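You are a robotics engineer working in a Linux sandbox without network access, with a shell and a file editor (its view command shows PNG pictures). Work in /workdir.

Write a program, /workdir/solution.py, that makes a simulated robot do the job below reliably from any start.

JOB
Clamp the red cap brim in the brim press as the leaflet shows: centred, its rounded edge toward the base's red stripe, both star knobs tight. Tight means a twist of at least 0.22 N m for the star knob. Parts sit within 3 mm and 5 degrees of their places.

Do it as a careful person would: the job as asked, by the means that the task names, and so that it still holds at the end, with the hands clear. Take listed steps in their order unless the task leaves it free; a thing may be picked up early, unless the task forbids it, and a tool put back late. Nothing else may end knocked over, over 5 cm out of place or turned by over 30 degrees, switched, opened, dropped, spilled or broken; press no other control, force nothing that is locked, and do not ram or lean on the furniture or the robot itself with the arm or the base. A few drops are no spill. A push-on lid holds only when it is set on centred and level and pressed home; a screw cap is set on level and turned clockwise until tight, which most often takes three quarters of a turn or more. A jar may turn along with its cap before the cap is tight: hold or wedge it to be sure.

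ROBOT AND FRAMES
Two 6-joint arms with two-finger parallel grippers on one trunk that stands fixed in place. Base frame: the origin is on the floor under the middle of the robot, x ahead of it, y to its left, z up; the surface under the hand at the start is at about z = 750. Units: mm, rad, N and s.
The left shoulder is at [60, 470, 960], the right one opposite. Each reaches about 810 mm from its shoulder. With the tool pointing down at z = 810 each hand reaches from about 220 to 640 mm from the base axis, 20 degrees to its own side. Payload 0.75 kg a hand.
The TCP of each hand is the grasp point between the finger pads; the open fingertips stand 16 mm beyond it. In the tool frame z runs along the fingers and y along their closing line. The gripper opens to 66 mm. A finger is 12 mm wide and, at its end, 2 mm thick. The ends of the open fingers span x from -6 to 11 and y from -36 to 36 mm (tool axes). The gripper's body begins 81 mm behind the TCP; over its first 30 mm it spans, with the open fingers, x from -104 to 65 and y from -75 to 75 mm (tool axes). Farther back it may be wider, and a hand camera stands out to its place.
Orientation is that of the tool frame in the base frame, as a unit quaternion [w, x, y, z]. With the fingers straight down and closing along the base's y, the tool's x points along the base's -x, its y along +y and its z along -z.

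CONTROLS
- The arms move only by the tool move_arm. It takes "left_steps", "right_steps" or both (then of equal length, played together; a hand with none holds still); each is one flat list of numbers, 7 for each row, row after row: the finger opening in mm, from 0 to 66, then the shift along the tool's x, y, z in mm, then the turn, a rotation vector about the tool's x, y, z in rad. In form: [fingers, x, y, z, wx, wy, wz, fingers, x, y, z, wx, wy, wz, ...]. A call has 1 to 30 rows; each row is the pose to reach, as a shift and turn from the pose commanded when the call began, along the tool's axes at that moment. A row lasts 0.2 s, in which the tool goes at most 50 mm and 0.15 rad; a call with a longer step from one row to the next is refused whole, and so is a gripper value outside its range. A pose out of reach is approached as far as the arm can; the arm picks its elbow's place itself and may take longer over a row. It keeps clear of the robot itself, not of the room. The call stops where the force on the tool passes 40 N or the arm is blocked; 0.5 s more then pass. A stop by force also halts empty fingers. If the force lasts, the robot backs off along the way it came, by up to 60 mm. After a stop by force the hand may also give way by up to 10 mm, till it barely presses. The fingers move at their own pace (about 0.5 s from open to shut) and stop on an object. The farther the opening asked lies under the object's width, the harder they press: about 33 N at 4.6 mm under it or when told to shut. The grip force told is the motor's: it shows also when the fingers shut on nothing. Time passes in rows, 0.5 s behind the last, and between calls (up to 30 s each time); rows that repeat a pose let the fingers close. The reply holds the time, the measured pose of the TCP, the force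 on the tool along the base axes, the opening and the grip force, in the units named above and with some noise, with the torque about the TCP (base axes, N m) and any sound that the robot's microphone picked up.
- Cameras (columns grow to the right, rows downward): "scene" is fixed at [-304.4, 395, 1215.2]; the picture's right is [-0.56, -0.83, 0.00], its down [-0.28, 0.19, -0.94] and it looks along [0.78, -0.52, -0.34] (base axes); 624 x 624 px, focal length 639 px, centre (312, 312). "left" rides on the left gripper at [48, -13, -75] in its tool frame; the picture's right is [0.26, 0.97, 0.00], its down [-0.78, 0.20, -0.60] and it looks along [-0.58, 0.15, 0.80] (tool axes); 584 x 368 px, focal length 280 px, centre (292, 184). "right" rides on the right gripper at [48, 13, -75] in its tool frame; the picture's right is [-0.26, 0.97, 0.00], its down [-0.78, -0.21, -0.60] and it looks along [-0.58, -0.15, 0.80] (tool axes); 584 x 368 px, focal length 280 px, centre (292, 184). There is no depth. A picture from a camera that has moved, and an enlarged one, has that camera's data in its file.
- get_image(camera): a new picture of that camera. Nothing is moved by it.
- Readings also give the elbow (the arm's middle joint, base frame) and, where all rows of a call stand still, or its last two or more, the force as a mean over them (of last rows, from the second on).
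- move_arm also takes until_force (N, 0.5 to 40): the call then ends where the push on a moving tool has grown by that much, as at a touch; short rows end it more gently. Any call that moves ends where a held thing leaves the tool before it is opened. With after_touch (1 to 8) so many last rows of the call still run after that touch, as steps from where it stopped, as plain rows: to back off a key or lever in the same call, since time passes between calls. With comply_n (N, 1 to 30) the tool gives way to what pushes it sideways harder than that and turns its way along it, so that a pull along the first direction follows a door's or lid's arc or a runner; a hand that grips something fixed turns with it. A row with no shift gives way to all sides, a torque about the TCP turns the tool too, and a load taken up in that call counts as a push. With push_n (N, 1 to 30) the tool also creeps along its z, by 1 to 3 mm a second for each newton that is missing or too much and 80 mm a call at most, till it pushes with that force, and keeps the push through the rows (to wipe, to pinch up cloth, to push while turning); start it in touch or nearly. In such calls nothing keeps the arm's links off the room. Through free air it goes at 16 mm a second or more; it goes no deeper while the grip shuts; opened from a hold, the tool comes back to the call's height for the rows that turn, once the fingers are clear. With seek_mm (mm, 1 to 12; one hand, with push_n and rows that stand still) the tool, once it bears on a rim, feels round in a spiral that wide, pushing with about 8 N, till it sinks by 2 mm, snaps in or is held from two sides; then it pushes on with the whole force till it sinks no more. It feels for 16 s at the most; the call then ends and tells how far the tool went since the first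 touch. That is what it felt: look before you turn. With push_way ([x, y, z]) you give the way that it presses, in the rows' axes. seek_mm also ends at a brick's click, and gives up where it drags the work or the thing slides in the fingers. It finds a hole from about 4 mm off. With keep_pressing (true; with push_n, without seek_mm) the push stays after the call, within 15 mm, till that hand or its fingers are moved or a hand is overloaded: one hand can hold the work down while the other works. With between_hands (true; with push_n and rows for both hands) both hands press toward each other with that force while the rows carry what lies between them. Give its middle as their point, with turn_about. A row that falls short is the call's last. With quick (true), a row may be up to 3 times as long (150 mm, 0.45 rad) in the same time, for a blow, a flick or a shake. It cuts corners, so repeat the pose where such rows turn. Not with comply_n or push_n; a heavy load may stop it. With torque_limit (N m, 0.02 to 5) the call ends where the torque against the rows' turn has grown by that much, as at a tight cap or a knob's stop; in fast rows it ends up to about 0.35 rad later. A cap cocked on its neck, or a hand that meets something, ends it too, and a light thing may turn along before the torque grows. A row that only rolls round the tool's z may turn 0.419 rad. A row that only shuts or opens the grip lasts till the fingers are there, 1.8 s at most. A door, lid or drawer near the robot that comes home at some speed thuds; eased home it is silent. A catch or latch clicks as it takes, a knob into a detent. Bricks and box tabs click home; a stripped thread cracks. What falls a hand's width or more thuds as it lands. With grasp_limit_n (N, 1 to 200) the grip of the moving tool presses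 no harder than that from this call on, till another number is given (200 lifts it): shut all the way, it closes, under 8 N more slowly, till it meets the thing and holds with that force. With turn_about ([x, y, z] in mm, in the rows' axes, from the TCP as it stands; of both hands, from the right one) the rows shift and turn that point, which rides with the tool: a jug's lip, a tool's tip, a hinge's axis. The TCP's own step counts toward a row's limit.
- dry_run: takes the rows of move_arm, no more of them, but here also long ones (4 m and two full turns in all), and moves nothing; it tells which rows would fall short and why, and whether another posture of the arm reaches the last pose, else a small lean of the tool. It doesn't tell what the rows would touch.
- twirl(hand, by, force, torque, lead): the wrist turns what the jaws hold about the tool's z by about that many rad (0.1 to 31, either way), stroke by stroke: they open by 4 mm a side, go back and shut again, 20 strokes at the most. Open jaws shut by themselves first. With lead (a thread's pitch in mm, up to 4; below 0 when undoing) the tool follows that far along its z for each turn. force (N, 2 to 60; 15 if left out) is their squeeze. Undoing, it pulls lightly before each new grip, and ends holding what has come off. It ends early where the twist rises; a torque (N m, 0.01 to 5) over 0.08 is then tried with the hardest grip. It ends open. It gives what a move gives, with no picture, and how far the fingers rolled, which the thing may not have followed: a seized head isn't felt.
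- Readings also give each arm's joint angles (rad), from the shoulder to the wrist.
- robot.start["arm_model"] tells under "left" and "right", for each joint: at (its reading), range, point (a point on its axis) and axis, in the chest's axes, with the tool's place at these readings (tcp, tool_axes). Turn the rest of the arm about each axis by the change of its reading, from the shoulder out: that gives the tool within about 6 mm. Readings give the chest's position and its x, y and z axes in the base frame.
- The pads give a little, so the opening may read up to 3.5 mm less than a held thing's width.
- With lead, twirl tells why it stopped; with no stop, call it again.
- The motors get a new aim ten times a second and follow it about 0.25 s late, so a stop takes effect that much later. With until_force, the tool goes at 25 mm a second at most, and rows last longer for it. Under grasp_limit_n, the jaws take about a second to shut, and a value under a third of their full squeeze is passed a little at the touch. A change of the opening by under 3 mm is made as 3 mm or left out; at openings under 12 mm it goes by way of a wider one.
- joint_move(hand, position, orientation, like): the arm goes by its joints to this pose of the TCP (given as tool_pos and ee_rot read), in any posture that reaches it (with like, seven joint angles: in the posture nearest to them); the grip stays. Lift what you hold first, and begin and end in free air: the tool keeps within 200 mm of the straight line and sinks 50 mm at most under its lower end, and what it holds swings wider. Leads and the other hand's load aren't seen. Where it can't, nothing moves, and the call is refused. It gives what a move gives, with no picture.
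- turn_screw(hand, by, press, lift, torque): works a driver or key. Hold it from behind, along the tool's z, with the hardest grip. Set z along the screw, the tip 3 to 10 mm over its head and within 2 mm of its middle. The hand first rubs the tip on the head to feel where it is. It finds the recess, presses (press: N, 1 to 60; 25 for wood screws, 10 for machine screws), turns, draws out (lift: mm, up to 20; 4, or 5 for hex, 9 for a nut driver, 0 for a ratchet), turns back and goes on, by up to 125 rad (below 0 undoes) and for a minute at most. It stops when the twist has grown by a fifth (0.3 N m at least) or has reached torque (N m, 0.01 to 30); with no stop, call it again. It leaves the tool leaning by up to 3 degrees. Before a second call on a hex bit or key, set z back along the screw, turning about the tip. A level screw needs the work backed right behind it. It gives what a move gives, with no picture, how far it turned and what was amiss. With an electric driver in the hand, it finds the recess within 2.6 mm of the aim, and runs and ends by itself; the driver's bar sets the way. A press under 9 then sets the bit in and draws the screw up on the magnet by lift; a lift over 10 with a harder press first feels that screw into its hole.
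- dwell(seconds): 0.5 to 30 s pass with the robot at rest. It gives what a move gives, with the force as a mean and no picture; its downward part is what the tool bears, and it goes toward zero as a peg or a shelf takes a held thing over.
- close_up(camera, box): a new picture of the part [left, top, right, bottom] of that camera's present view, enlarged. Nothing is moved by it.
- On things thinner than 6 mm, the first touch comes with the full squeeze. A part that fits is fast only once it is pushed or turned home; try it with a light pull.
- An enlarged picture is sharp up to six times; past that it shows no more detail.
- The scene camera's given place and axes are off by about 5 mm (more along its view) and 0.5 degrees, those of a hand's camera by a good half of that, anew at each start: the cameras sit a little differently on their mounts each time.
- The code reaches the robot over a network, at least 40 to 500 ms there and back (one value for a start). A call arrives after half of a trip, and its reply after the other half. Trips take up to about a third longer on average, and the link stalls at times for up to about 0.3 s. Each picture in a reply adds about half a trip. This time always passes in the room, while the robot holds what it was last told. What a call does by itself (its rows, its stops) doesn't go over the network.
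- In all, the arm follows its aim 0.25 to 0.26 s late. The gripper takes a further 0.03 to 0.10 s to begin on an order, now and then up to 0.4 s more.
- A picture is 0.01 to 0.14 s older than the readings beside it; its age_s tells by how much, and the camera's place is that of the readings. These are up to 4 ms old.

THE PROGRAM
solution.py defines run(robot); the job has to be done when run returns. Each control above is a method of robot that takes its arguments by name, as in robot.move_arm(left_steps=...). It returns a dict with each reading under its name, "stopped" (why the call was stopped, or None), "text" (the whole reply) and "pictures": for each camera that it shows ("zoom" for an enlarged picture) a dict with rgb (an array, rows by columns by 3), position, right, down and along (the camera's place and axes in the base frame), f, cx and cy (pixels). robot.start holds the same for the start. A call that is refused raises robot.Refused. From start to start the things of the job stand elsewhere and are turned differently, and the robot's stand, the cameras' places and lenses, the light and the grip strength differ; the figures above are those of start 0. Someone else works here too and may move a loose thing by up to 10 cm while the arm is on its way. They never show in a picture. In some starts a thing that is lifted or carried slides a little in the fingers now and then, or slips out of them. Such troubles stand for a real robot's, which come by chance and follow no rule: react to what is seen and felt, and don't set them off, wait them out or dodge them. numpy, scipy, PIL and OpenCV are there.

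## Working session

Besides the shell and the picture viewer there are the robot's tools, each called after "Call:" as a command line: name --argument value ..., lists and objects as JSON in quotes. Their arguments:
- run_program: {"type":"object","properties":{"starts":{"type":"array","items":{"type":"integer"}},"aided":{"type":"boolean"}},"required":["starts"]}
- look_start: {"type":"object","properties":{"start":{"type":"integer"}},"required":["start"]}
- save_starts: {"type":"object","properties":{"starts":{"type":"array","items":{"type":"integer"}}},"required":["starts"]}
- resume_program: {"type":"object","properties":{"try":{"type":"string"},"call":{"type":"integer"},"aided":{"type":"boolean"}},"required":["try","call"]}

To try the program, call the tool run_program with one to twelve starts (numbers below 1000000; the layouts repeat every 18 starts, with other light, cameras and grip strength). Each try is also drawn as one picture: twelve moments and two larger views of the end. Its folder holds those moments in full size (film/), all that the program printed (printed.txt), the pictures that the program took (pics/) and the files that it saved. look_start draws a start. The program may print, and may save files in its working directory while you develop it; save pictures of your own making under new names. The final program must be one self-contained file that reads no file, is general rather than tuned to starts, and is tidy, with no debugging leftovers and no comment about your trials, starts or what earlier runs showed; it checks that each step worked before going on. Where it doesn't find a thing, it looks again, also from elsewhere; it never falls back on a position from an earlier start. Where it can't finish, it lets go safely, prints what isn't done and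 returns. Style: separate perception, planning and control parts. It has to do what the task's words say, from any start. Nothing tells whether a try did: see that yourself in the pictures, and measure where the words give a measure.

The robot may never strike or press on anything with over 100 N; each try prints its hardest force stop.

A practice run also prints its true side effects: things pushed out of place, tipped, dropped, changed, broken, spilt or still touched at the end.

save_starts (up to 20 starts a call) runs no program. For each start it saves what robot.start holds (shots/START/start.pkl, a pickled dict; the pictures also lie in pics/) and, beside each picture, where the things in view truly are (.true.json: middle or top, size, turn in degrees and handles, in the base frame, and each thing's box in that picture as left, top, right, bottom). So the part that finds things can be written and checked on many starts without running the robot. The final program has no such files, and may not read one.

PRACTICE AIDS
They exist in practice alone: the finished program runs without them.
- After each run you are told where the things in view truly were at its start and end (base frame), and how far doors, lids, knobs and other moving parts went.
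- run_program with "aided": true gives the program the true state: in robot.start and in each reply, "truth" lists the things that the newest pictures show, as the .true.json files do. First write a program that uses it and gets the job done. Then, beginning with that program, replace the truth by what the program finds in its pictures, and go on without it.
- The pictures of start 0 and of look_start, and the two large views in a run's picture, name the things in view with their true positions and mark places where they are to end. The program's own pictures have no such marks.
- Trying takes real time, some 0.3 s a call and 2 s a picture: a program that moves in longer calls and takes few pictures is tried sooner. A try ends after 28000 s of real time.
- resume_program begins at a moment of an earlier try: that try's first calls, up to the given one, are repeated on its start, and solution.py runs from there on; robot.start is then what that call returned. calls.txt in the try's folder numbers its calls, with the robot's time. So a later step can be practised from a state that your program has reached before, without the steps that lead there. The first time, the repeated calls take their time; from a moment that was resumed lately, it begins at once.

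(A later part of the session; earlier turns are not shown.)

```bash
cd /workdir && cat src/28_colour.py src/30_vision.py
```

```text
# ======================================================================================
# Perception: colours
# ======================================================================================

# For each material, the mean of (log brightness, log red/green, log green/blue) relative
# to the table top, and the lower triangle of the root of their covariance.
COLOURS = {
    "table": ((-0.05, 0.00, 0.00), (0.220, 0.003, 0.019, 0.002, 0.008, 0.018)),
    "board": ((-0.31, 0.18, 0.41), (0.260, -0.008, 0.026, -0.028, 0.028, 0.036)),
    "mould": ((-0.48, 0.32, 0.48), (0.260, -0.029, 0.030, -0.054, 0.040, 0.042)),
    "stripe": ((-0.72, 0.80, 0.11), (0.180, -0.100, 0.120, -0.011, 0.011, 0.028)),
    "brim": ((-0.83, 0.90, -0.10), (0.230, -0.050, 0.070, 0.000, -0.011, 0.028)),
    "steel": ((-0.71, -0.09, 0.02), (0.200, 0.011, 0.022, 0.008, 0.004, 0.020)),
    "black": ((-1.25, -0.03, 0.05), (0.280, -0.004, 0.034, -0.003, 0.016, 0.038)),
    "white": ((0.05, 0.00, 0.13), (0.300, -0.032, 0.038, -0.040, 0.045, 0.024)),
    "zinc": ((-0.20, -0.03, 0.09), (0.220, 0.001, 0.019, -0.004, 0.007, 0.019)),
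    "brass": ((-0.75, 0.22, 0.75), (0.350, -0.010, 0.060, -0.030, 0.040, 0.130)),
}
HUES = np.array([[1 / 3, 1 / 3, 1 / 3], [1, -1, 0], [0, 1, -1]], np.float32)


def hues(rgb):
    return np.log(cv2.GaussianBlur(rgb.astype(np.float32), (0, 0), 0.8) + 3) @ HUES.T


def materials(rgb, table):
    """The probability of each material at each pixel, given the hues of the table top."""
    features = (hues(rgb) - np.float32(table)).reshape(-1, 3).T
    odds = {}
    for name, (mean, triangle) in COLOURS.items():
        root = np.zeros((3, 3), np.float32)
        root[np.tril_indices(3)] = triangle
        distance = np.square(np.linalg.inv(root) @ (features - np.float32(mean)[:, None])).sum(0)
        odds[name] = (1 + distance / 8) ** -5.5 / root.diagonal().prod()
    total = sum(odds.values()) + 0.3
    return {name: (value / total).reshape(rgb.shape[:2]).astype(np.float16) for name, value in odds.items()}


def table_hues(samples):
    """The commonest colour among the brighter, less yellow samples of the work area."""
    bright = samples[samples[:, 0] > np.quantile(samples[:, 0], 0.4)]
    warmth = bright[:, 1] + bright[:, 2]
    mode = np.median(bright[warmth < np.quantile(warmth, 0.4)], axis=0)
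    for _ in range(10):
        weights = np.exp(-0.5 * np.square((samples - mode) / (0.3, 0.04, 0.04)).sum(1))
        mode = weights @ samples / weights.sum()
    return mode


# ======================================================================================
# Perception: pictures
# ======================================================================================

OPPONENT = np.array([[1 / 3, 1 / 3, 1 / 3], [1.2, -1.2, 0], [0.6, 0.6, -1.2]], np.float32)


class View:
    """A picture, with the readings of both arms when it was taken."""

    def __init__(self, camera, picture, joints, openings):
        self.camera, self.joints, self.openings = camera, joints, openings
        self.rgb = np.asarray(picture["rgb"])
        self.f = picture["f"]
        self.centre = np.array([picture["cx"], picture["cy"]]) - 0.5
        self.size = np.array(self.rgb.shape[1::-1])
        self.table = np.zeros(3)
        self.mask(())

    def project(self, points):
        return points[..., :2] / np.maximum(points[..., 2:], 1) * self.f + self.centre

    def may_show(self, mesh, T):
        """Whether a solid at this pose in the camera's axes is in or near the picture."""
        points = carry(T, mesh.vertices)
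        pixels = self.project(points[points[:, 2] > 15])
        return len(pixels) > 0 and (pixels.max(0) > 0).all() and (pixels.min(0) < self.size).all()

    def uncovered(self, solids):
        """The pixels off the border that none of these (mesh, pose in the camera's axes) cover."""
        free = np.ones(self.rgb.shape[:2], np.uint8)
        for mesh, T in solids:
            corners = carry(T, mesh.vertices)[mesh.faces]
            for triangle in self.project(corners[corners[..., 2].min(1) > 1]):
                cv2.fillConvexPoly(free, np.round(triangle).astype(np.int32), 0)
        return cv2.erode(free, np.ones((5, 5), np.uint8), borderValue=0)

    def mask(self, solids):
        self.free, self.maps = self.uncovered(solids), {}

    def index(self, pixels, level=0):
        """Flat indices of the nearest pixels in the picture shrunk by `level` halvings."""
        width, height = self.size >> level
        spot = ((pixels + 0.5) * ((width, height) / self.size)).astype(np.int32)
        return np.clip(spot[..., 1], 0, height - 1) * width + np.clip(spot[..., 0], 0, width - 1)

    def is_free(self, pixels):
        return self.free.ravel()[self.index(pixels)] > 0

    def shrunk(self, image, level):
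        return cv2.resize(image, tuple(self.size >> level), interpolation=cv2.INTER_AREA)

    @cached_property
    def tones(self):
        """Brightness and two colour differences, with about the same grain at all levels."""
        return cv2.GaussianBlur(np.sqrt(self.rgb.astype(np.float32) + 4) @ OPPONENT.T, (0, 0), 0.6)

    @cached_property
    def faint(self):
        """The step in tone that just stands out from the grain."""
        return max(0.15, 2.5 * np.median(norm(self.tones[::4, 2::4] - self.tones[::4, :-2:4])))

    def share(self, colours):
        """How likely each pixel shows one of these materials."""
        if "materials" not in self.maps:
            self.maps["materials"] = materials(self.rgb, self.table)
        return sum(self.maps["materials"][name].astype(np.float32) for name in colours)

    def rim_map(self, colours, level):
        """Per pixel, four numbers that `rim_weights` turns into the evidence for an outline."""
        if (colours, level) not in self.maps:
            gx, gy = slopes(self.shrunk(self.tones, level))
            xx, yy, xy = (gx * gx).sum(2), (gy * gy).sum(2), (gx * gy).sum(2)
            edge = np.dstack([xx - yy, 2 * xy]) / (xx + yy + 0.5 ** 2)[..., None]
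            step = -np.dstack(slopes(self.shrunk(self.share(colours), level)))
            free = self.shrunk(self.free.astype(np.float32), level) > 0.99
            free = cv2.erode(free.astype(np.uint8), np.ones((3, 3), np.uint8), borderValue=0)
            self.maps[colours, level] = (np.dstack([edge, step]) * free[..., None]).reshape(-1, 4)
        return self.maps[colours, level]

    def edges_near(self, pixels, normals, reach):
        """How far along each normal the likeliest edge lies, and how distinct it is (0 to 1)."""
        half = int(np.ceil(2.5 * reach)) + 2
        steps = np.arange(-half, half + 1)
        along = normals[:, ::-1] * (1, -1)
        grid = (pixels[:, None, None] + along[:, None, None] * np.array([-1.5, 0, 1.5])[:, None, None]
                + normals[:, None, None] * steps[:, None]).astype(np.float32)
        tones = cv2.remap(self.tones, grid.reshape(len(pixels), -1, 2), None, cv2.INTER_LINEAR,
                          borderMode=cv2.BORDER_REPLICATE).reshape(len(pixels), 3, -1, 3).mean(1)
        step = norm(tones[:, 2:] - tones[:, :-2])
        before, here, after = step[:, :-2], step[:, 1:-1], step[:, 2:]
        peak = (here >= before) & (here > after) & (here > self.faint)
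        merit = peak * np.minimum(here, 2) * np.exp(-0.5 * (steps[2:-2] / reach) ** 2)
        best = np.arange(len(pixels)), merit.argmax(1)
        bend = np.minimum(before - 2 * here + after, -1e-6)
        distance = (steps[2:-2] + 0.5 * (before - after) / bend)[best]
        return distance * peak[best], peak[best] * np.minimum(here[best] / (3 * self.faint), 1)


def slopes(image):
    return cv2.Sobel(image, cv2.CV_32F, 1, 0) / 4, cv2.Sobel(image, cv2.CV_32F, 0, 1) / 4


def rim_weights(normals):
    """An outline shows as an edge across its normal, and as the end of the thing's colour."""
    x, y = normals.T
    return np.c_[x * x - y * y, 2 * x * y, x, y].astype(np.float32) / 2


def hidden(points, solids):
    """Which points lie behind one of the solids (mesh, pose), all in the camera's axes."""
    out = np.zeros(len(points), bool)
    rays = points / points[:, 2:]
    for mesh, T in solids:
        vertices = carry(T, mesh.vertices)
        near = ~out & (points[:, 2] > vertices[:, 2].min())
        if vertices[:, 2].min() > 5:
            spread = vertices / vertices[:, 2:]
            near &= ((rays >= spread.min(0)) & (rays <= spread.max(0))).all(1)
        if near.any():
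            a, b, c = np.moveaxis(vertices[mesh.faces], 1, 0)
            sides = np.stack([np.cross(b, c), np.cross(c, a), np.cross(a, b)])
            volume = (a * sides[0]).sum(1)
            front = volume < -1e-6
            parts = (sides[:, front] / volume[front, None]) @ rays[near].T
            out[near] = ((parts.min(0) > 1e-9) & (parts.sum(0) * (points[near, 2] - 0.4) > 1)).any(0)
    return out


# ======================================================================================
# Perception: fitting a known shape to pictures
# ======================================================================================

@dataclass
class Sight:
    """A view, the pose of its camera, and the other solids in the camera's axes."""
    view: View
    camera: np.ndarray
    solids: list


class Outline:
    """Points along those edges of a thing at pose T that a camera would see."""

    def __init__(self, kind, T, sight, count):
        mesh, self.view, self.back = kind.mesh, sight.view, inv(sight.camera)
        seen = self.back @ T
        facing = ((inv(seen)[:3, 3] - mesh.vertices[mesh.faces[:, 0]]) * mesh.normals).sum(1) > 0
        first, second = facing[mesh.edge_faces].T
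        chosen = np.flatnonzero((first != second) | (mesh.creased & first & second))
        start, end = np.moveaxis(mesh.vertices[mesh.edges[chosen]], 1, 0)
        lengths = np.cumsum(norm(end - start))
        distance = max(norm(carry(seen, mesh.middle))[0] - mesh.radius / 2, 40)
        gap = max(2.5 * distance / self.view.f, lengths[-1] / count)
        marks = np.arange(gap / 2, lengths[-1], gap)
        on = np.searchsorted(lengths, marks)
        self.tangents = unit(end - start)[on]
        self.points = end[on] - self.tangents * (lengths[on] - marks)[:, None]
        self.rim = (first != second)[chosen][on]
        outward = mesh.normals[mesh.edge_faces[chosen][on]].sum(1)
        across = np.cross(self.points - inv(seen)[:3, 3], self.tangents)
        self.tangents *= np.where((across * outward).sum(1) < 0, -1, 1)[:, None]
        self.keep((carry(seen, self.points)[:, 2] > 15) & (self.points[:, 2] > kind.trusted))
        self.keep(~hidden(carry(seen, self.points), [(mesh, seen)] + sight.solids))
        self.place(T)

    def keep(self, which):
        self.points, self.tangents, self.rim = self.points[which], self.tangents[which], self.rim[which]

    def place(self, T):
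        """Pixels, outward normals, and the slope of each point's move along its normal by twist."""
        seen = self.back @ T
        points = carry(seen, self.points)
        across = np.cross(points, self.tangents @ seen[:3, :3].T)
        across /= np.maximum(norm(across[:, :2]), 1e-9)[:, None]
        self.pixels, self.normals = self.view.project(points), across[:, :2]
        self.scale = self.view.f / np.maximum(points[:, 2], 1)
        slope = across * self.scale[:, None] @ seen[:3, :3]
        self.slopes = np.c_[slope, np.cross(self.points, slope)]

    def evidence(self, colours, poses, level):
        """For each of many poses, the summed evidence for the rim."""
        pixels = self.view.project(carry((self.back @ poses).astype(np.float32),
                                         self.points[self.rim].astype(np.float32)))
        found = self.view.rim_map(colours, level)[self.view.index(pixels, level)]
        return found.reshape(len(poses), -1) @ rim_weights(self.normals[self.rim]).ravel()


@dataclass
class Fit:
    """A fitted pose. A twist x from it costs x'Hx / 2 - g'x, with H information and g pull."""
    pose: np.ndarray
    information: np.ndarray = field(default_factory=lambda: np.zeros((6, 6)))
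    pull: np.ndarray = field(default_factory=lambda: np.zeros(6))
    points: int = 0        # points of the rim in view
    match: float = 0.0     # the share of them that lie on an edge

    @property
    def good(self):
        return self.points >= 20 and self.match >= 0.55


def search(kind, sights, T, spread):
    """The pose whose rim best agrees with the pictures, among those the covariance allows."""
    outlines = [Outline(kind, T, sight, 260) for sight in sights]
    outlines = [outline for outline in outlines if outline.rim.sum() > 5]
    if not outlines:
        return T
    slopes = np.vstack([outline.slopes[outline.rim] for outline in outlines])
    root = np.linalg.cholesky(spread)
    motion = (slopes @ root).T @ (slopes @ root) / len(slopes)
    blur = np.sqrt(np.trace(motion))
    if blur < 1.0:
        return T
    extent = max(np.ptp(outline.pixels, axis=0).min() for outline in outlines)
    top = int(np.clip(np.log2(min(blur / 2, extent / 7) + 1e-9), 0, 3))
    draw = np.random.default_rng(0).standard_normal
    trials = np.vstack([np.zeros(6), draw((int(np.clip(100 * (blur / 2 ** top) ** 2, 200, 3000)), 6))])
    for level in np.repeat(np.arange(top, -1, -1), 2):
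        poses = T @ nudge(trials @ root.T)
        merit = sum(outline.evidence(kind.colours, poses, level) for outline in outlines)
        best = trials[np.argsort(0.5 * (trials ** 2).sum(1) - 150 * merit / len(slopes))[:20]]
        jitter = np.linalg.cholesky(np.linalg.inv(4 * np.eye(6) + motion / (0.45 * 2 ** level) ** 2))
        trials = np.vstack([best, np.repeat(best, 15, 0) + draw((300, 6)) @ jitter.T])
    return T @ nudge(root @ best[0])


def fit(kind, sights, guess, spread):
    """Fit a thing's edges to the pictures, from a guess with this covariance of twist."""
    T = search(kind, sights, guess, spread)
    stiffness = np.linalg.inv(spread)
    for reach in (2.0, 1.5, 1.2, 1.0, 1.0):
        if reach in (2.0, 1.2):
            outlines = [Outline(kind, T, sight, 700) for sight in sights]
            for outline in outlines:
                outline.keep(outline.view.is_free(outline.pixels))
        result, matched = Fit(T), 0
        for outline in (outline for outline in outlines if len(outline.points)):
            outline.place(T)
            slack = max(1.0, 0.25 * np.median(outline.scale))
            miss, clear = outline.view.edges_near(outline.pixels, outline.normals, reach * slack)
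            weight = clear * np.where(outline.rim, 1, 0.5) / (1 + (miss / (0.6 * reach * slack)) ** 2) ** 2
            weight /= (0.4 * slack) ** 2 * max(1, weight.sum() / 25)
            result.information += outline.slopes.T @ (outline.slopes * weight[:, None])
            result.pull += outline.slopes.T @ (weight * miss)
            result.points += outline.rim.sum()
            matched += (outline.rim & (clear > 0) & (np.abs(miss) < 0.9 * slack)).sum()
        result.match = matched / max(result.points, 1)
        if kind.round:
            result.information[5] = result.information[:, 5] = result.pull[5] = 0
        T = T @ nudge(np.linalg.solve(result.information + stiffness,
                                      result.pull - stiffness @ offset(guess, T)))
    return result


def colour_match(kind, sights, T):
    """How well the visible surface of a thing at pose T shows the colours it should."""
    points, normals = kind.surface
    agreed, counted = np.zeros((2, len(kind.coats)))
    for sight in sights:
        seen = inv(sight.camera) @ T
        spots = carry(seen, points)
        pixels = sight.view.project(spots)
        facing = -(unit(spots) * (normals @ seen[:3, :3].T)).sum(1)
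        weights = np.where(facing > 0.2, facing, 0) * sight.view.is_free(pixels)
        weights[weights > 0] *= ~hidden(spots[weights > 0], [(kind.mesh, seen)] + sight.solids)
        for i, (colours, where) in enumerate(kind.coats):
            share = sight.view.share(colours).ravel()[sight.view.index(pixels)]
            agreed[i] += (weights * share)[where(points)].sum()
            counted[i] += weights[where(points)].sum()
    return (agreed / np.maximum(counted, 1e-9)) @ np.sqrt(counted) / max(np.sqrt(counted).sum(), 1e-9)


# ======================================================================================
# Perception: searching the table for a kind of thing by its colours
# ======================================================================================

class Grid:
    """Square cells over a part of the table; maps on it are indexed [x, y]."""

    def __init__(self, low, high, cell):
        self.low, self.cell = np.array(low, float), cell
        self.shape = tuple(((high - self.low) // cell).astype(int) + 1)

    def index(self, points):
        cells = np.nan_to_num(np.round((points[..., :2] - self.low) / self.cell)).astype(int)
        return np.clip(cells[..., 0], 0, self.shape[0] - 1), np.clip(cells[..., 1], 0, self.shape[1] - 1)

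    def point(self, i, j):
        return self.low + self.cell * np.stack([i, j], -1)

    def sample(self, sight, image, height):
        """A picture's values at the cells raised to this height; zero behind the camera."""
        view = sight.view
        lens = np.array([[view.f, 0, view.centre[0]], [0, view.f, view.centre[1]], [0, 0, 1]])
        cells = np.array([[0, self.cell, self.low[0]], [self.cell, 0, self.low[1]], [0, 0, height], [0, 0, 1]])
        mapping = lens @ inv(sight.camera)[:3] @ cells
        i, j = np.ogrid[:self.shape[0], :self.shape[1]]
        ahead = mapping[2, 0] * j + mapping[2, 1] * i + mapping[2, 2] > 20
        return ahead * cv2.warpPerspective(image, mapping, self.shape[::-1],
                                           flags=cv2.INTER_LINEAR | cv2.WARP_INVERSE_MAP)


def disc(radius):
    return cv2.getStructuringElement(cv2.MORPH_ELLIPSE, (2 * int(radius) + 1,) * 2)


class ColourVolume:
    """For layers of cells above the table, how much of a colour all pictures show there."""
    LAYER = 7.0

    def __init__(self, sights, grid):
        self.sights, self.grid, self.layers, self.shares = sights, grid, {}, {}

    def layer(self, colours, number):
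        if (colours, number) not in self.layers:
            if colours not in self.shares:
                self.shares[colours] = [s.view.free * (s.view.share(colours) if colours else np.float32(1))
                                        for s in self.sights]
            total = sum(self.grid.sample(sight, share, TABLE + number * self.LAYER)
                        for sight, share in zip(self.sights, self.shares[colours]))
            self.layers[colours, number] = total / (self.layer((), number) + 0.3) if colours else total
        return self.layers[colours, number]

    def mean(self, colours, points):
        """For each cell, the mean share at these points taken relative to it."""
        total = np.zeros(self.grid.shape, np.float32)
        for x, y, z in points:
            i, j = int(round(x / self.grid.cell)), int(round(y / self.grid.cell))
            values = self.layer(colours, int(round((z - TABLE) / self.LAYER)))
            target = total[max(-i, 0):max(len(total) - i, 0), max(-j, 0):max(total.shape[1] - j, 0)]
            target += values[max(i, 0):, max(j, 0):][:target.shape[0], :target.shape[1]]
        return total / len(points)

    def proposals(self, kind, count, allowed=True):
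        """Likely (score, roll, yaw, x, y) of a kind: its colours inside, and not around it."""
        points, normals = kind.surface
        out = []
        for roll, period in kind.rests:
            T = kind.resting(roll, 0, 0, 0, TABLE + (BOARD_TOP + kind.lifts[-1]) / 2)
            upward = (normals @ T[:3, :3].T)[:, 2] > -0.5
            patches = [(colours, carry(T, points[where(points) & upward])) for colours, where in kind.coats]
            patches = [(colours, spots[::len(spots) // 24 + 1]) for colours, spots in patches if len(spots)]
            corners = carry(T, kind.mesh.vertices)
            rays = turn_z(np.arange(16) * WHOLE / 16 + 0.2)[:, :3, 0]
            reach = ((np.abs(corners[:, :2]).max(0) + 9) / np.abs(rays[:, :2])).min(1)
            around = rays * reach[:, None] + Z * corners[:, 2].mean()
            yaws = np.arange(0, max(period, 0.01), np.clip(7 / kind.mesh.radius, 0.1, WHOLE / 12))
            scores = np.array([np.mean([self.mean(colours, carry(turn, spots)) for colours, spots in patches], 0)
                               - 0.6 * self.mean(kind.colours, carry(turn, around)) for turn in turn_z(yaws)])
            best = scores.max(0) * allowed
            peaks = np.argwhere((best == ndimage.maximum_filter(best, 7)) & (best > 0.08))
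            out += [(best[i, j], roll, yaws[scores[:, i, j].argmax()], *self.grid.point(i, j)) for i, j in peaks]
        return sorted(out, reverse=True)[:count]
```

```bash
cd /workdir && cat src/35_world.py src/40_eyes.py
```

```text
# ======================================================================================
# Perception: one estimate of where the things, the hands and the cameras truly are
# ======================================================================================

@dataclass(eq=False)
class Thing:
    """A thing, with its pose in its parent: the room (None), a hand or another thing."""
    kind: Kind
    parent: object
    local: np.ndarray
    slot: slice = None
    prior: tuple = None


def spread_of(kind, T, across, up, tilt, yaw):
    """The covariance of twist for these deviations, in the parent's axes about the middle."""
    about = adjoint(inv(T) @ shift(*carry(T, kind.mesh.middle)[0]))
    return about @ np.diag(np.square([across, across, up, tilt, tilt, yaw])) @ about.T


class World:
    """An iterated Kalman filter over the things' poses and the errors of arms and cameras.

    An arm's errors are the pose of its stand, joint offsets, flex under its own weight,
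    the camera's mount, and a slack that is renewed as the arm moves.
    """

    ARM_ERRORS = {"stand": [4, 4, 4, 0.012, 0.012, 0.001], "joints": [0.035] * 6,
                  "flex": [1e-6, 0.015, 0.015, 0.006, 0.006, 1e-6], "slack": [0.001] * 6,
                  "mount": [2.5, 2.5, 2.5, 0.006, 0.006, 0.006]}
    SCENE_ERROR = [5, 5, 9, 0.009, 0.009, 0.009]
    SIGHTING_ERROR = np.diag(np.square([0.1] * 3 + [0.0005] * 3))

    def __init__(self, start):
        self.arms = {hand: Kinematics(start, hand) for hand in HANDS}
        errors = {(hand, name): size for hand in HANDS for name, size in self.ARM_ERRORS.items()}
        errors["scene", "mount"] = self.SCENE_ERROR
        self.slots = {key: slice(6 * i, 6 * i + 6) for i, key in enumerate(errors)}
        self.sizes = np.concatenate(list(errors.values()))
        self.cov = np.diag(self.sizes ** 2)
        self.errors = np.zeros(len(self.cov))
        self.mounts = {name: camera_pose(picture) for name, picture in start["pictures"].items()}
        for hand in HANDS:
            self.mounts[hand] = inv(self.arms[hand].start_tool) @ self.mounts[hand]
        self.last_joints = {hand: self.arms[hand].read(start) for hand in HANDS}
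        self.things = []

    # ---- poses

    def error(self, *key):
        return self.errors[self.slots[key]]

    def stand(self, hand):
        at = shift(*self.arms[hand].shoulder)
        return at @ nudge(self.error(hand, "stand")) @ inv(at)

    def bend(self, hand, q):
        """How far the true joint angles lie from those read."""
        return (self.error(hand, "joints") + self.error(hand, "slack")
                + self.error(hand, "flex") * self.arms[hand].loads(q))

    def tool(self, hand, q):
        """The true tool poses for these joint readings."""
        return self.stand(hand) @ self.arms[hand].tool(q + self.bend(hand, q))

    def joints_for(self, hand, T):
        """The joint readings for these true tool poses; NaN beyond the reach."""
        q = self.arms[hand].solve(inv(self.stand(hand)) @ T)
        return q - self.bend(hand, q - self.error(hand, "joints"))

    def mount(self, camera):
        return self.mounts[camera] @ nudge(self.error(camera, "mount"))

    def pose(self, what, joints=None):
        """The pose in the room of a thing or a hand."""
        if what is None:
            return np.eye(4)
        if isinstance(what, Thing):
            return self.pose(what.parent, joints) @ what.local
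        return self.tool(what, (joints or self.last_joints)[what])

    def camera(self, view):
        return self.pose(view.camera if view.camera in HANDS else None, view.joints) @ self.mount(view.camera)

    def motion(self, what, joints):
        """How each entry of the state moves a thing or a hand, as twists in the room."""
        if isinstance(what, Thing):
            out = self.motion(what.parent, joints)
            if what.slot:
                out[:, what.slot] = adjoint(self.pose(what, joints))
            return out
        out = np.zeros((6, len(self.cov)))
        if what in HANDS:
            arm, q = self.arms[what], joints[what]
            screws = adjoint(self.stand(what)) @ arm.screws(q + self.bend(what, q))
            out[:, self.slots[what, "stand"]] = adjoint(shift(*arm.shoulder))
            out[:, self.slots[what, "joints"]] = out[:, self.slots[what, "slack"]] = screws
            out[:, self.slots[what, "flex"]] = screws * arm.loads(q)
        return out

    def relative(self, view, thing):
        """A thing's pose in a camera, and how the state moves it there (in the thing's axes)."""
        T, camera = self.pose(thing, view.joints), self.camera(view)
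        motion = self.motion(thing, view.joints) - self.motion(view.camera, view.joints)
        motion[:, self.slots[view.camera, "mount"]] -= adjoint(camera)
        return inv(camera) @ T, adjoint(inv(T)) @ motion

    # ---- changes

    def add(self, kind, local, spread, parent=None):
        thing = Thing(kind, parent, local, slice(len(self.cov), len(self.cov) + 6))
        self.cov = np.pad(self.cov, (0, 6))
        self.things.append(thing)
        self.put(thing, parent, local, spread)
        return thing

    def put(self, thing, parent, local, spread):
        """Forget what was known of a thing's pose and take this instead."""
        thing.parent, thing.local, thing.prior = parent, local, (local, spread)
        self.cov[thing.slot] = self.cov[:, thing.slot] = 0
        self.cov[thing.slot, thing.slot] = spread

    def redefine(self, thing, twin):
        """Take other axes for a thing that looks the same in them."""
        thing.local = thing.local @ twin
        self.cov[thing.slot] = adjoint(inv(twin)) @ self.cov[thing.slot]
        self.cov[:, thing.slot] = self.cov[:, thing.slot] @ adjoint(inv(twin)).T

    def loosen(self, thing, spread):
        self.cov[thing.slot, thing.slot] += spread

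    def follow(self, joints):
        """Take new joint readings; the farther an arm went, the less of its slack remains."""
        for hand in HANDS:
            kept = np.exp(-norm(joints[hand] - self.last_joints[hand]) / 0.4)
            slot = self.slots[hand, "slack"]
            self.errors[slot] *= kept
            self.cov[slot] *= kept
            self.cov[:, slot] *= kept
            self.cov[slot, slot] += (1 - kept ** 2) * np.diag(np.square(self.ARM_ERRORS["slack"]))
        self.last_joints = dict(joints)

    def correct(self, step):
        self.errors += step[:len(self.errors)]
        for thing in self.things:
            thing.local = thing.local @ nudge(step[thing.slot])

    def absorb(self, view, thing, found):
        """Update the state with a fit whose pose is in the camera's axes."""
        total = np.zeros(len(self.cov))
        for _ in range(3):
            T, slope = self.relative(view, thing)
            lever = self.cov @ slope.T
            gain = np.linalg.inv(np.eye(6) + found.information @ (slope @ lever + self.SIGHTING_ERROR))
            step = lever @ gain @ (found.pull - found.information @ (offset(found.pose, T) - slope @ total))
            self.correct(step - total)
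            total = step
        self.cov -= lever @ gain @ found.information @ lever.T
        self.cov = (self.cov + self.cov.T) / 2

    def slack_in(self, slope):
        """The covariance of a sighting's twist that no lasting error of the arms explains."""
        columns = [slope[:, self.slots[hand, "slack"]] * self.ARM_ERRORS["slack"] for hand in HANDS]
        return sum(part @ part.T for part in columns) + self.SIGHTING_ERROR

    def adjust(self, sightings, tolerances):
        """Solve afresh from the priors and many (view, thing, fit); odd ones lose their weight."""
        count = len(self.errors)
        for tolerance in tolerances:
            information, pull = np.zeros_like(self.cov), np.zeros(len(self.cov))
            information[:count, :count], pull[:count] = np.diag(self.sizes ** -2), -self.errors / self.sizes ** 2
            for thing in self.things:
                stiffness = information[thing.slot, thing.slot] = np.linalg.inv(thing.prior[1])
                pull[thing.slot] = -stiffness @ offset(thing.prior[0], thing.local)
            for view, thing, found in sightings:
                T, slope = self.relative(view, thing)
                gain = np.linalg.inv(np.eye(6) + found.information @ self.slack_in(slope) * tolerance ** 2)
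                for hand in HANDS:
                    slope[:, self.slots[hand, "slack"]] = 0
                miss = offset(found.pose, T)
                gain *= found.match ** 2 / (1 + miss @ gain @ found.information @ miss / 12)
                information += slope.T @ gain @ found.information @ slope
                pull += slope.T @ gain @ (found.pull - found.information @ miss)
            self.cov = np.linalg.inv(information)
            self.correct(self.cov @ pull)


def camera_pose(picture):
    axes = [picture["right"], picture["down"], picture["along"]]
    return pose(square_up(np.transpose(axes)), picture["position"])


# ======================================================================================
# Perception: looking, tracking and finding
# ======================================================================================

WORK_AREA = ((130, -520), (770, 560))
TABLE_GRID = Grid((0, -700), (1000, 760), 2)


class Eyes:
    """Takes pictures and keeps the world's estimate in step with them."""

    def __init__(self, link, world):
        self.link, self.world = link, world
        self.tables, self.fingers = {}, []
        self.known = np.zeros(TABLE_GRID.shape, bool)

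    def look(self, camera):
        return self.view_of(camera, self.link.call("get_image", camera=camera)["pictures"][camera], self.link.reply)

    def view_of(self, camera, picture, reply):
        arms = self.world.arms
        joints = {hand: arms[hand].read(reply) for hand in HANDS}
        if camera in HANDS:
            exact = arms[camera].solve(camera_pose(picture) @ inv(self.world.mounts[camera]))
            if np.abs(exact - joints[camera]).max() < 0.02:
                joints[camera] = exact
        view = View(camera, picture, joints, {hand: reply[hand + "_opening"] for hand in HANDS})
        self.prepare(view)
        return view

    def prepare(self, view):
        """Mask the camera's own fingers and set its white balance."""
        view.table = self.tables.get(view.camera, view.table)
        if view.camera in HANDS:
            back = inv(self.world.mount(view.camera))
            view.mask([(hull, back @ shift(y=side * view.openings[view.camera] / 2))
                       for side, hull in FINGER_HULLS.items()])

    def sight(self, view, without=None):
        """What may hide a thing in this view: the other things and the other grippers."""
        world = self.world
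        camera = world.camera(view)
        solids = [(thing.kind.mesh, world.pose(thing, view.joints))
                  for thing in world.things if thing is not without]
        for hand in sorted(set(HANDS) - {view.camera}):
            tool = world.pose(hand, view.joints)
            solids += [(GRIPPER_BODY, tool)] + [(hull, tool @ shift(y=side * view.openings[hand] / 2))
                                                for side, hull in FINGER_HULLS.items()]
        return Sight(view, camera, [(mesh, inv(camera) @ T) for mesh, T in solids])

    # ---- things whose place is about known

    def measure(self, view, thing, doubt=0.0):
        """Fit a thing where it is expected; doubt widens the search by so many times the slack."""
        world = self.world
        T, slope = world.relative(view, thing)
        if not view.may_show(thing.kind.mesh, T):
            return Fit(T)
        solids = self.sight(view, thing).solids if thing.slot else []
        spread = 1.5 * slope @ world.cov @ slope.T + doubt ** 2 * world.slack_in(slope) + world.SIGHTING_ERROR
        return fit(thing.kind, [Sight(view, np.eye(4), solids)], T, spread)

    def digest(self, view, without=None):
        """Update all that a picture shows, the base and the large things first. Gives those seen."""
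        seen = []
        for thing in sorted(self.world.things, key=lambda thing: (thing.kind is not BASE, -thing.kind.mesh.radius)):
            if thing is not without and (found := self.measure(view, thing)).good:
                self.world.absorb(view, thing, found)
                seen.append(thing)
        return seen

    def observe(self, camera):
        return self.digest(self.look(camera))

    def finger_sightings(self, view):
        """The fingertips tell how the camera sits on its hand."""
        view.mask(())
        fingers = [Thing(kind, view.camera, shift(y=side * view.openings[view.camera] / 2))
                   for side, kind in FINGERS.items()]
        return [(view, finger, self.measure(view, finger)) for finger in fingers]

    # ---- things whose place is not known

    def floors_under(self, points):
        """The heights of the table, the boards and the base's plate under these points."""
        heights = np.full(len(points), TABLE)
        for thing in self.world.things:
            if thing.kind in (BRIM_BOARD, CLAMP_BOARD, BASE):
                local = carry(inv(self.world.pose(thing)), points)
                over = (np.abs(local) < thing.kind.mesh.vertices.max(0))[:, :2].all(1)
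                heights[over] = TABLE + (PLATE_TOP if thing.kind is BASE else BOARD_TOP)
        return np.unique(heights)

    def best_sights(self, sights, kind, T, count):
        """The sights that show most of a thing at pose T."""
        def shown(sight):
            points = carry(inv(sight.camera) @ T, kind.surface[0][::10])
            free = sight.view.is_free(sight.view.project(points)) & (points[:, 2] > 20)
            free[free] = ~hidden(points[free], sight.solids)
            return free.mean() ** 2 * sight.view.f / norm(points.mean(0))

        merits = np.array([shown(sight) for sight in sights])
        return [sights[i] for i in np.argsort(-merits)[:count] if merits[i] > 0.1 * merits.max()]

    def hunches(self, kind, sights, area, count):
        """Resting poses where the colours suggest a thing of this kind, or where a holder would offer it."""
        grid = Grid(*area, 4 if kind.mesh.radius < 50 else 6)
        cells = np.dstack([grid.point(*np.indices(grid.shape)), np.full(grid.shape, TABLE)])
        allowed = np.ones(grid.shape, bool)
        for leaflet in (thing for thing in self.world.things if thing.kind is LEAFLET):
            local = carry(inv(self.world.pose(leaflet)), cells)
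            allowed &= (np.abs(local[..., 0]) > 215) | (local[..., 1] < -100)
        proposals = ColourVolume(sights, grid).proposals(kind, 4 + count * (len(kind.rests) + 2), allowed)
        for merit, roll, yaw, x, y in proposals:
            if merit > 0.4 * proposals[min(count, len(proposals)) - 1][0]:
                for floor in self.floors_under(carry(kind.resting(roll, yaw, x, y, TABLE), kind.surface[0])):
                    for lift in kind.lifts if floor == TABLE + BOARD_TOP else (0,):
                        yield kind.resting(roll, yaw, x, y, floor + lift)
        for board in (thing for thing in self.world.things if thing.kind is CLAMP_BOARD and kind is WASHER):
            for (*_, x, y), way in itertools.product(board.kind.holders, (1, -1)):
                yield self.world.pose(board) @ shift(way * x, way * y, BOARD_TOP + kind.lifts[-1])

    def candidates(self, kind, views, area, count, without=None):
        """Scored poses of a kind in an area, best first and clear of one another and of known things."""
        sights = [self.sight(view, without) for view in views]
        scored = []
        for T in self.hunches(kind, sights, area, count):
            chosen = self.best_sights(sights, kind, T, 4)
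            tilt = 0.13 if kind.leans else 0.03
            found = fit(kind, chosen, T, spread_of(kind, T, 4, 3, tilt, 0.08 + 2 / kind.mesh.radius))
            if found.points >= 20:
                scored.append((found.match * (0.3 + 0.7 * colour_match(kind, chosen, found.pose)), found.pose))
        taken = [self.world.pose(thing) for thing in self.world.things if thing.kind is kind and thing is not without]
        out = []
        for score, T in sorted(scored, key=lambda entry: -entry[0]):
            if all(norm(kind.middle_at(T) - kind.middle_at(other)) > 19 for other in taken):
                out.append((score, T))
                taken.append(T)
        return out

    # ---- the first look round

    def balance(self, views):
        """Each camera's white balance, from the colour of the table top."""
        x, y = np.mgrid[250:600:6, -350:400:6].reshape(2, -1)
        points = np.c_[x, y, np.full(len(x), TABLE)]
        for camera in sorted({view.camera for view in views}):
            samples = []
            for view in (view for view in views if view.camera == camera):
                pixels = view.project(carry(inv(self.world.camera(view)), points))
                samples.append(hues(view.rgb).reshape(-1, 3)[view.index(pixels[view.is_free(pixels)])])
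            self.tables[camera] = table_hues(np.vstack(samples))

    def find_boards(self, views):
        """The two largest patches of wood; the brim's board is the one with red over it."""
        sights = [self.sight(view) for view in views]
        volume = ColourVolume(sights, Grid(*WORK_AREA, 8))
        places = [np.array(place[3:]) for place in volume.proposals(BRIM_BOARD, 20)]
        places = places[:1] + [place for place in places if norm(place - places[0]) > 220][:1]
        if len(places) < 2:
            raise Trouble("the two boards are not in view")
        red = ndimage.uniform_filter(volume.layer(("brim",), 6), 25)
        places.sort(key=lambda place: -red[volume.grid.index(place)])
        for kind, place in zip((BRIM_BOARD, CLAMP_BOARD), places):
            guesses = kind.resting(0, np.arange(8) * HALF / 8, *place, TABLE)
            chosen = self.best_sights(sights, kind, guesses[0], 3)
            merits = [sum(fit(kind, [sight], T, spread_of(kind, T, 20, 8, 0.03, 0.1)).match for sight in chosen)
                      for T in guesses]
            T = guesses[np.argmax(merits)]
            self.world.add(kind, T, spread_of(kind, T, 15, 0.2, 0.001, 0.12))

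    def find_leaflet(self, views):
        """The large white sheet that faces the robot, with bare table before and beside it."""
        sights = [self.sight(view) for view in views]
        volume = ColourVolume(sights, Grid((400, -450), (1000, 500), 10))
        patches = (("white", [(x, z / 2 - 95, z) for x in range(-200, 201, 25) for z in (21, 70)]),
                   ("table", [(x, -115, 0) for x in range(-200, 201, 25)]),
                   ("table", [(x, y, 0) for x in (-235, 235) for y in (-80, -50)]))
        turns = shift(z=TABLE) @ turn_z(np.linspace(-0.6, 0.6, 19) - QUARTER)
        scores = np.array([np.prod([volume.mean((colour,), carry(turn, np.array(spots))) for colour, spots in patches], 0)
                           for turn in turns])
        turn, i, j = np.unravel_index(scores.argmax(), scores.shape)
        T = shift(*volume.grid.point(i, j)) @ turns[turn]
        for size in (20, 8):
            T = fit(LEAFLET, sights, T, spread_of(LEAFLET, T, size, 0.2, 0.001, size / 200)).pose
        self.world.add(LEAFLET, T, spread_of(LEAFLET, T, 5, 0.2, 0.001, 0.03))

    def find(self, kind, views, count):
        for _, T in self.candidates(kind, views, WORK_AREA, count)[:count]:
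            self.world.add(kind, *found_at(kind, T))

    def calibrate(self, views, doubt):
        """Fit all known things in all views, then solve for everything together."""
        sightings = self.fingers + [(view, thing, self.measure(view, thing, doubt))
                                    for view in views for thing in self.world.things]
        self.world.adjust([entry for entry in sightings if entry[2].good], np.geomspace(doubt, 1, 5))
        return sightings

    def find_landmarks(self, views):
        """Set up the cameras and find the boards."""
        for hand in HANDS:
            self.fingers += max((self.finger_sightings(view) for view in views if view.camera == hand),
                                key=lambda sightings: sum(found.match for *_, found in sightings))
        self.world.adjust(self.fingers, (1, 1))
        for _ in range(2):
            for view in views:
                self.prepare(view)
            self.balance(views)
        self.find_boards(views)

    def find_all(self, views):
        """Calibrate on the large things, then find the small ones."""
        for doubt in (8, 5):
            self.calibrate(views, doubt)
        for kinds in ((BASE, BRIM), (LOWER, UPPER)):
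            for kind in kinds:
                self.find(kind, views, 1)
            self.calibrate(views, 3)
        self.find_leaflet(views)
        for kind in (KNOB, SLEEVE, WASHER):
            self.find(kind, views, 2)
        self.calibrate(views, 2)
        self.turn_boards()
        self.chart(views)

    def turn_boards(self):
        """A board looks the same after half a turn; what it offers shows where its holders are."""
        for board_kind, kind in ((BRIM_BOARD, BRIM), (CLAMP_BOARD, WASHER)):
            for board in (thing for thing in self.world.things if thing.kind is board_kind):
                holders = np.array(board_kind.holders)[:, 3:]
                places = np.array([(inv(board.local) @ thing.local)[:2, 3]
                                   for thing in self.world.things if thing.kind is kind]).reshape(-1, 1, 2)
                if norm(places + holders).min(initial=99) < norm(places - holders).min(initial=99):
                    self.world.redefine(board, turn_z(HALF))

    def chart(self, views):
        """Mark as known the cells that show bare table, and those under and close to known things."""
        seen, bare = np.zeros((2,) + TABLE_GRID.shape)
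        for view in views:
            sight = self.sight(view)
            free = view.free * view.uncovered(sight.solids)
            tint = (hues(view.rgb) - view.table) / (1.1, 0.06, 0.06)
            seen += TABLE_GRID.sample(sight, free.astype(np.float32), TABLE)
            bare += TABLE_GRID.sample(sight, (free * (norm(tint) < 1)).astype(np.float32), TABLE)
        covered = np.zeros(TABLE_GRID.shape, np.uint8)
        for thing in self.world.things:
            covered[TABLE_GRID.index(carry(self.world.pose(thing), thing.kind.cloud))] = 1
        known = cv2.dilate(covered, disc(7)) | ((bare > 0.5 * seen) & (seen > 0.5))
        self.known |= cv2.morphologyEx(known, cv2.MORPH_CLOSE, disc(8)) > 0


def found_at(kind, T):
    """The pose and covariance with which a thing that was just found enters the estimate."""
    if kind is BASE:
        T = kind.resting(0, heading(T[:3, 0]), *T[:2, 3], TABLE)
        return T, spread_of(kind, T, 4, 0.2, 0.001, 0.03)
    return T, spread_of(kind, T, 3, 3, 0.08 if kind.leans else 0.03, 0.05 + 1 / kind.mesh.radius)
```

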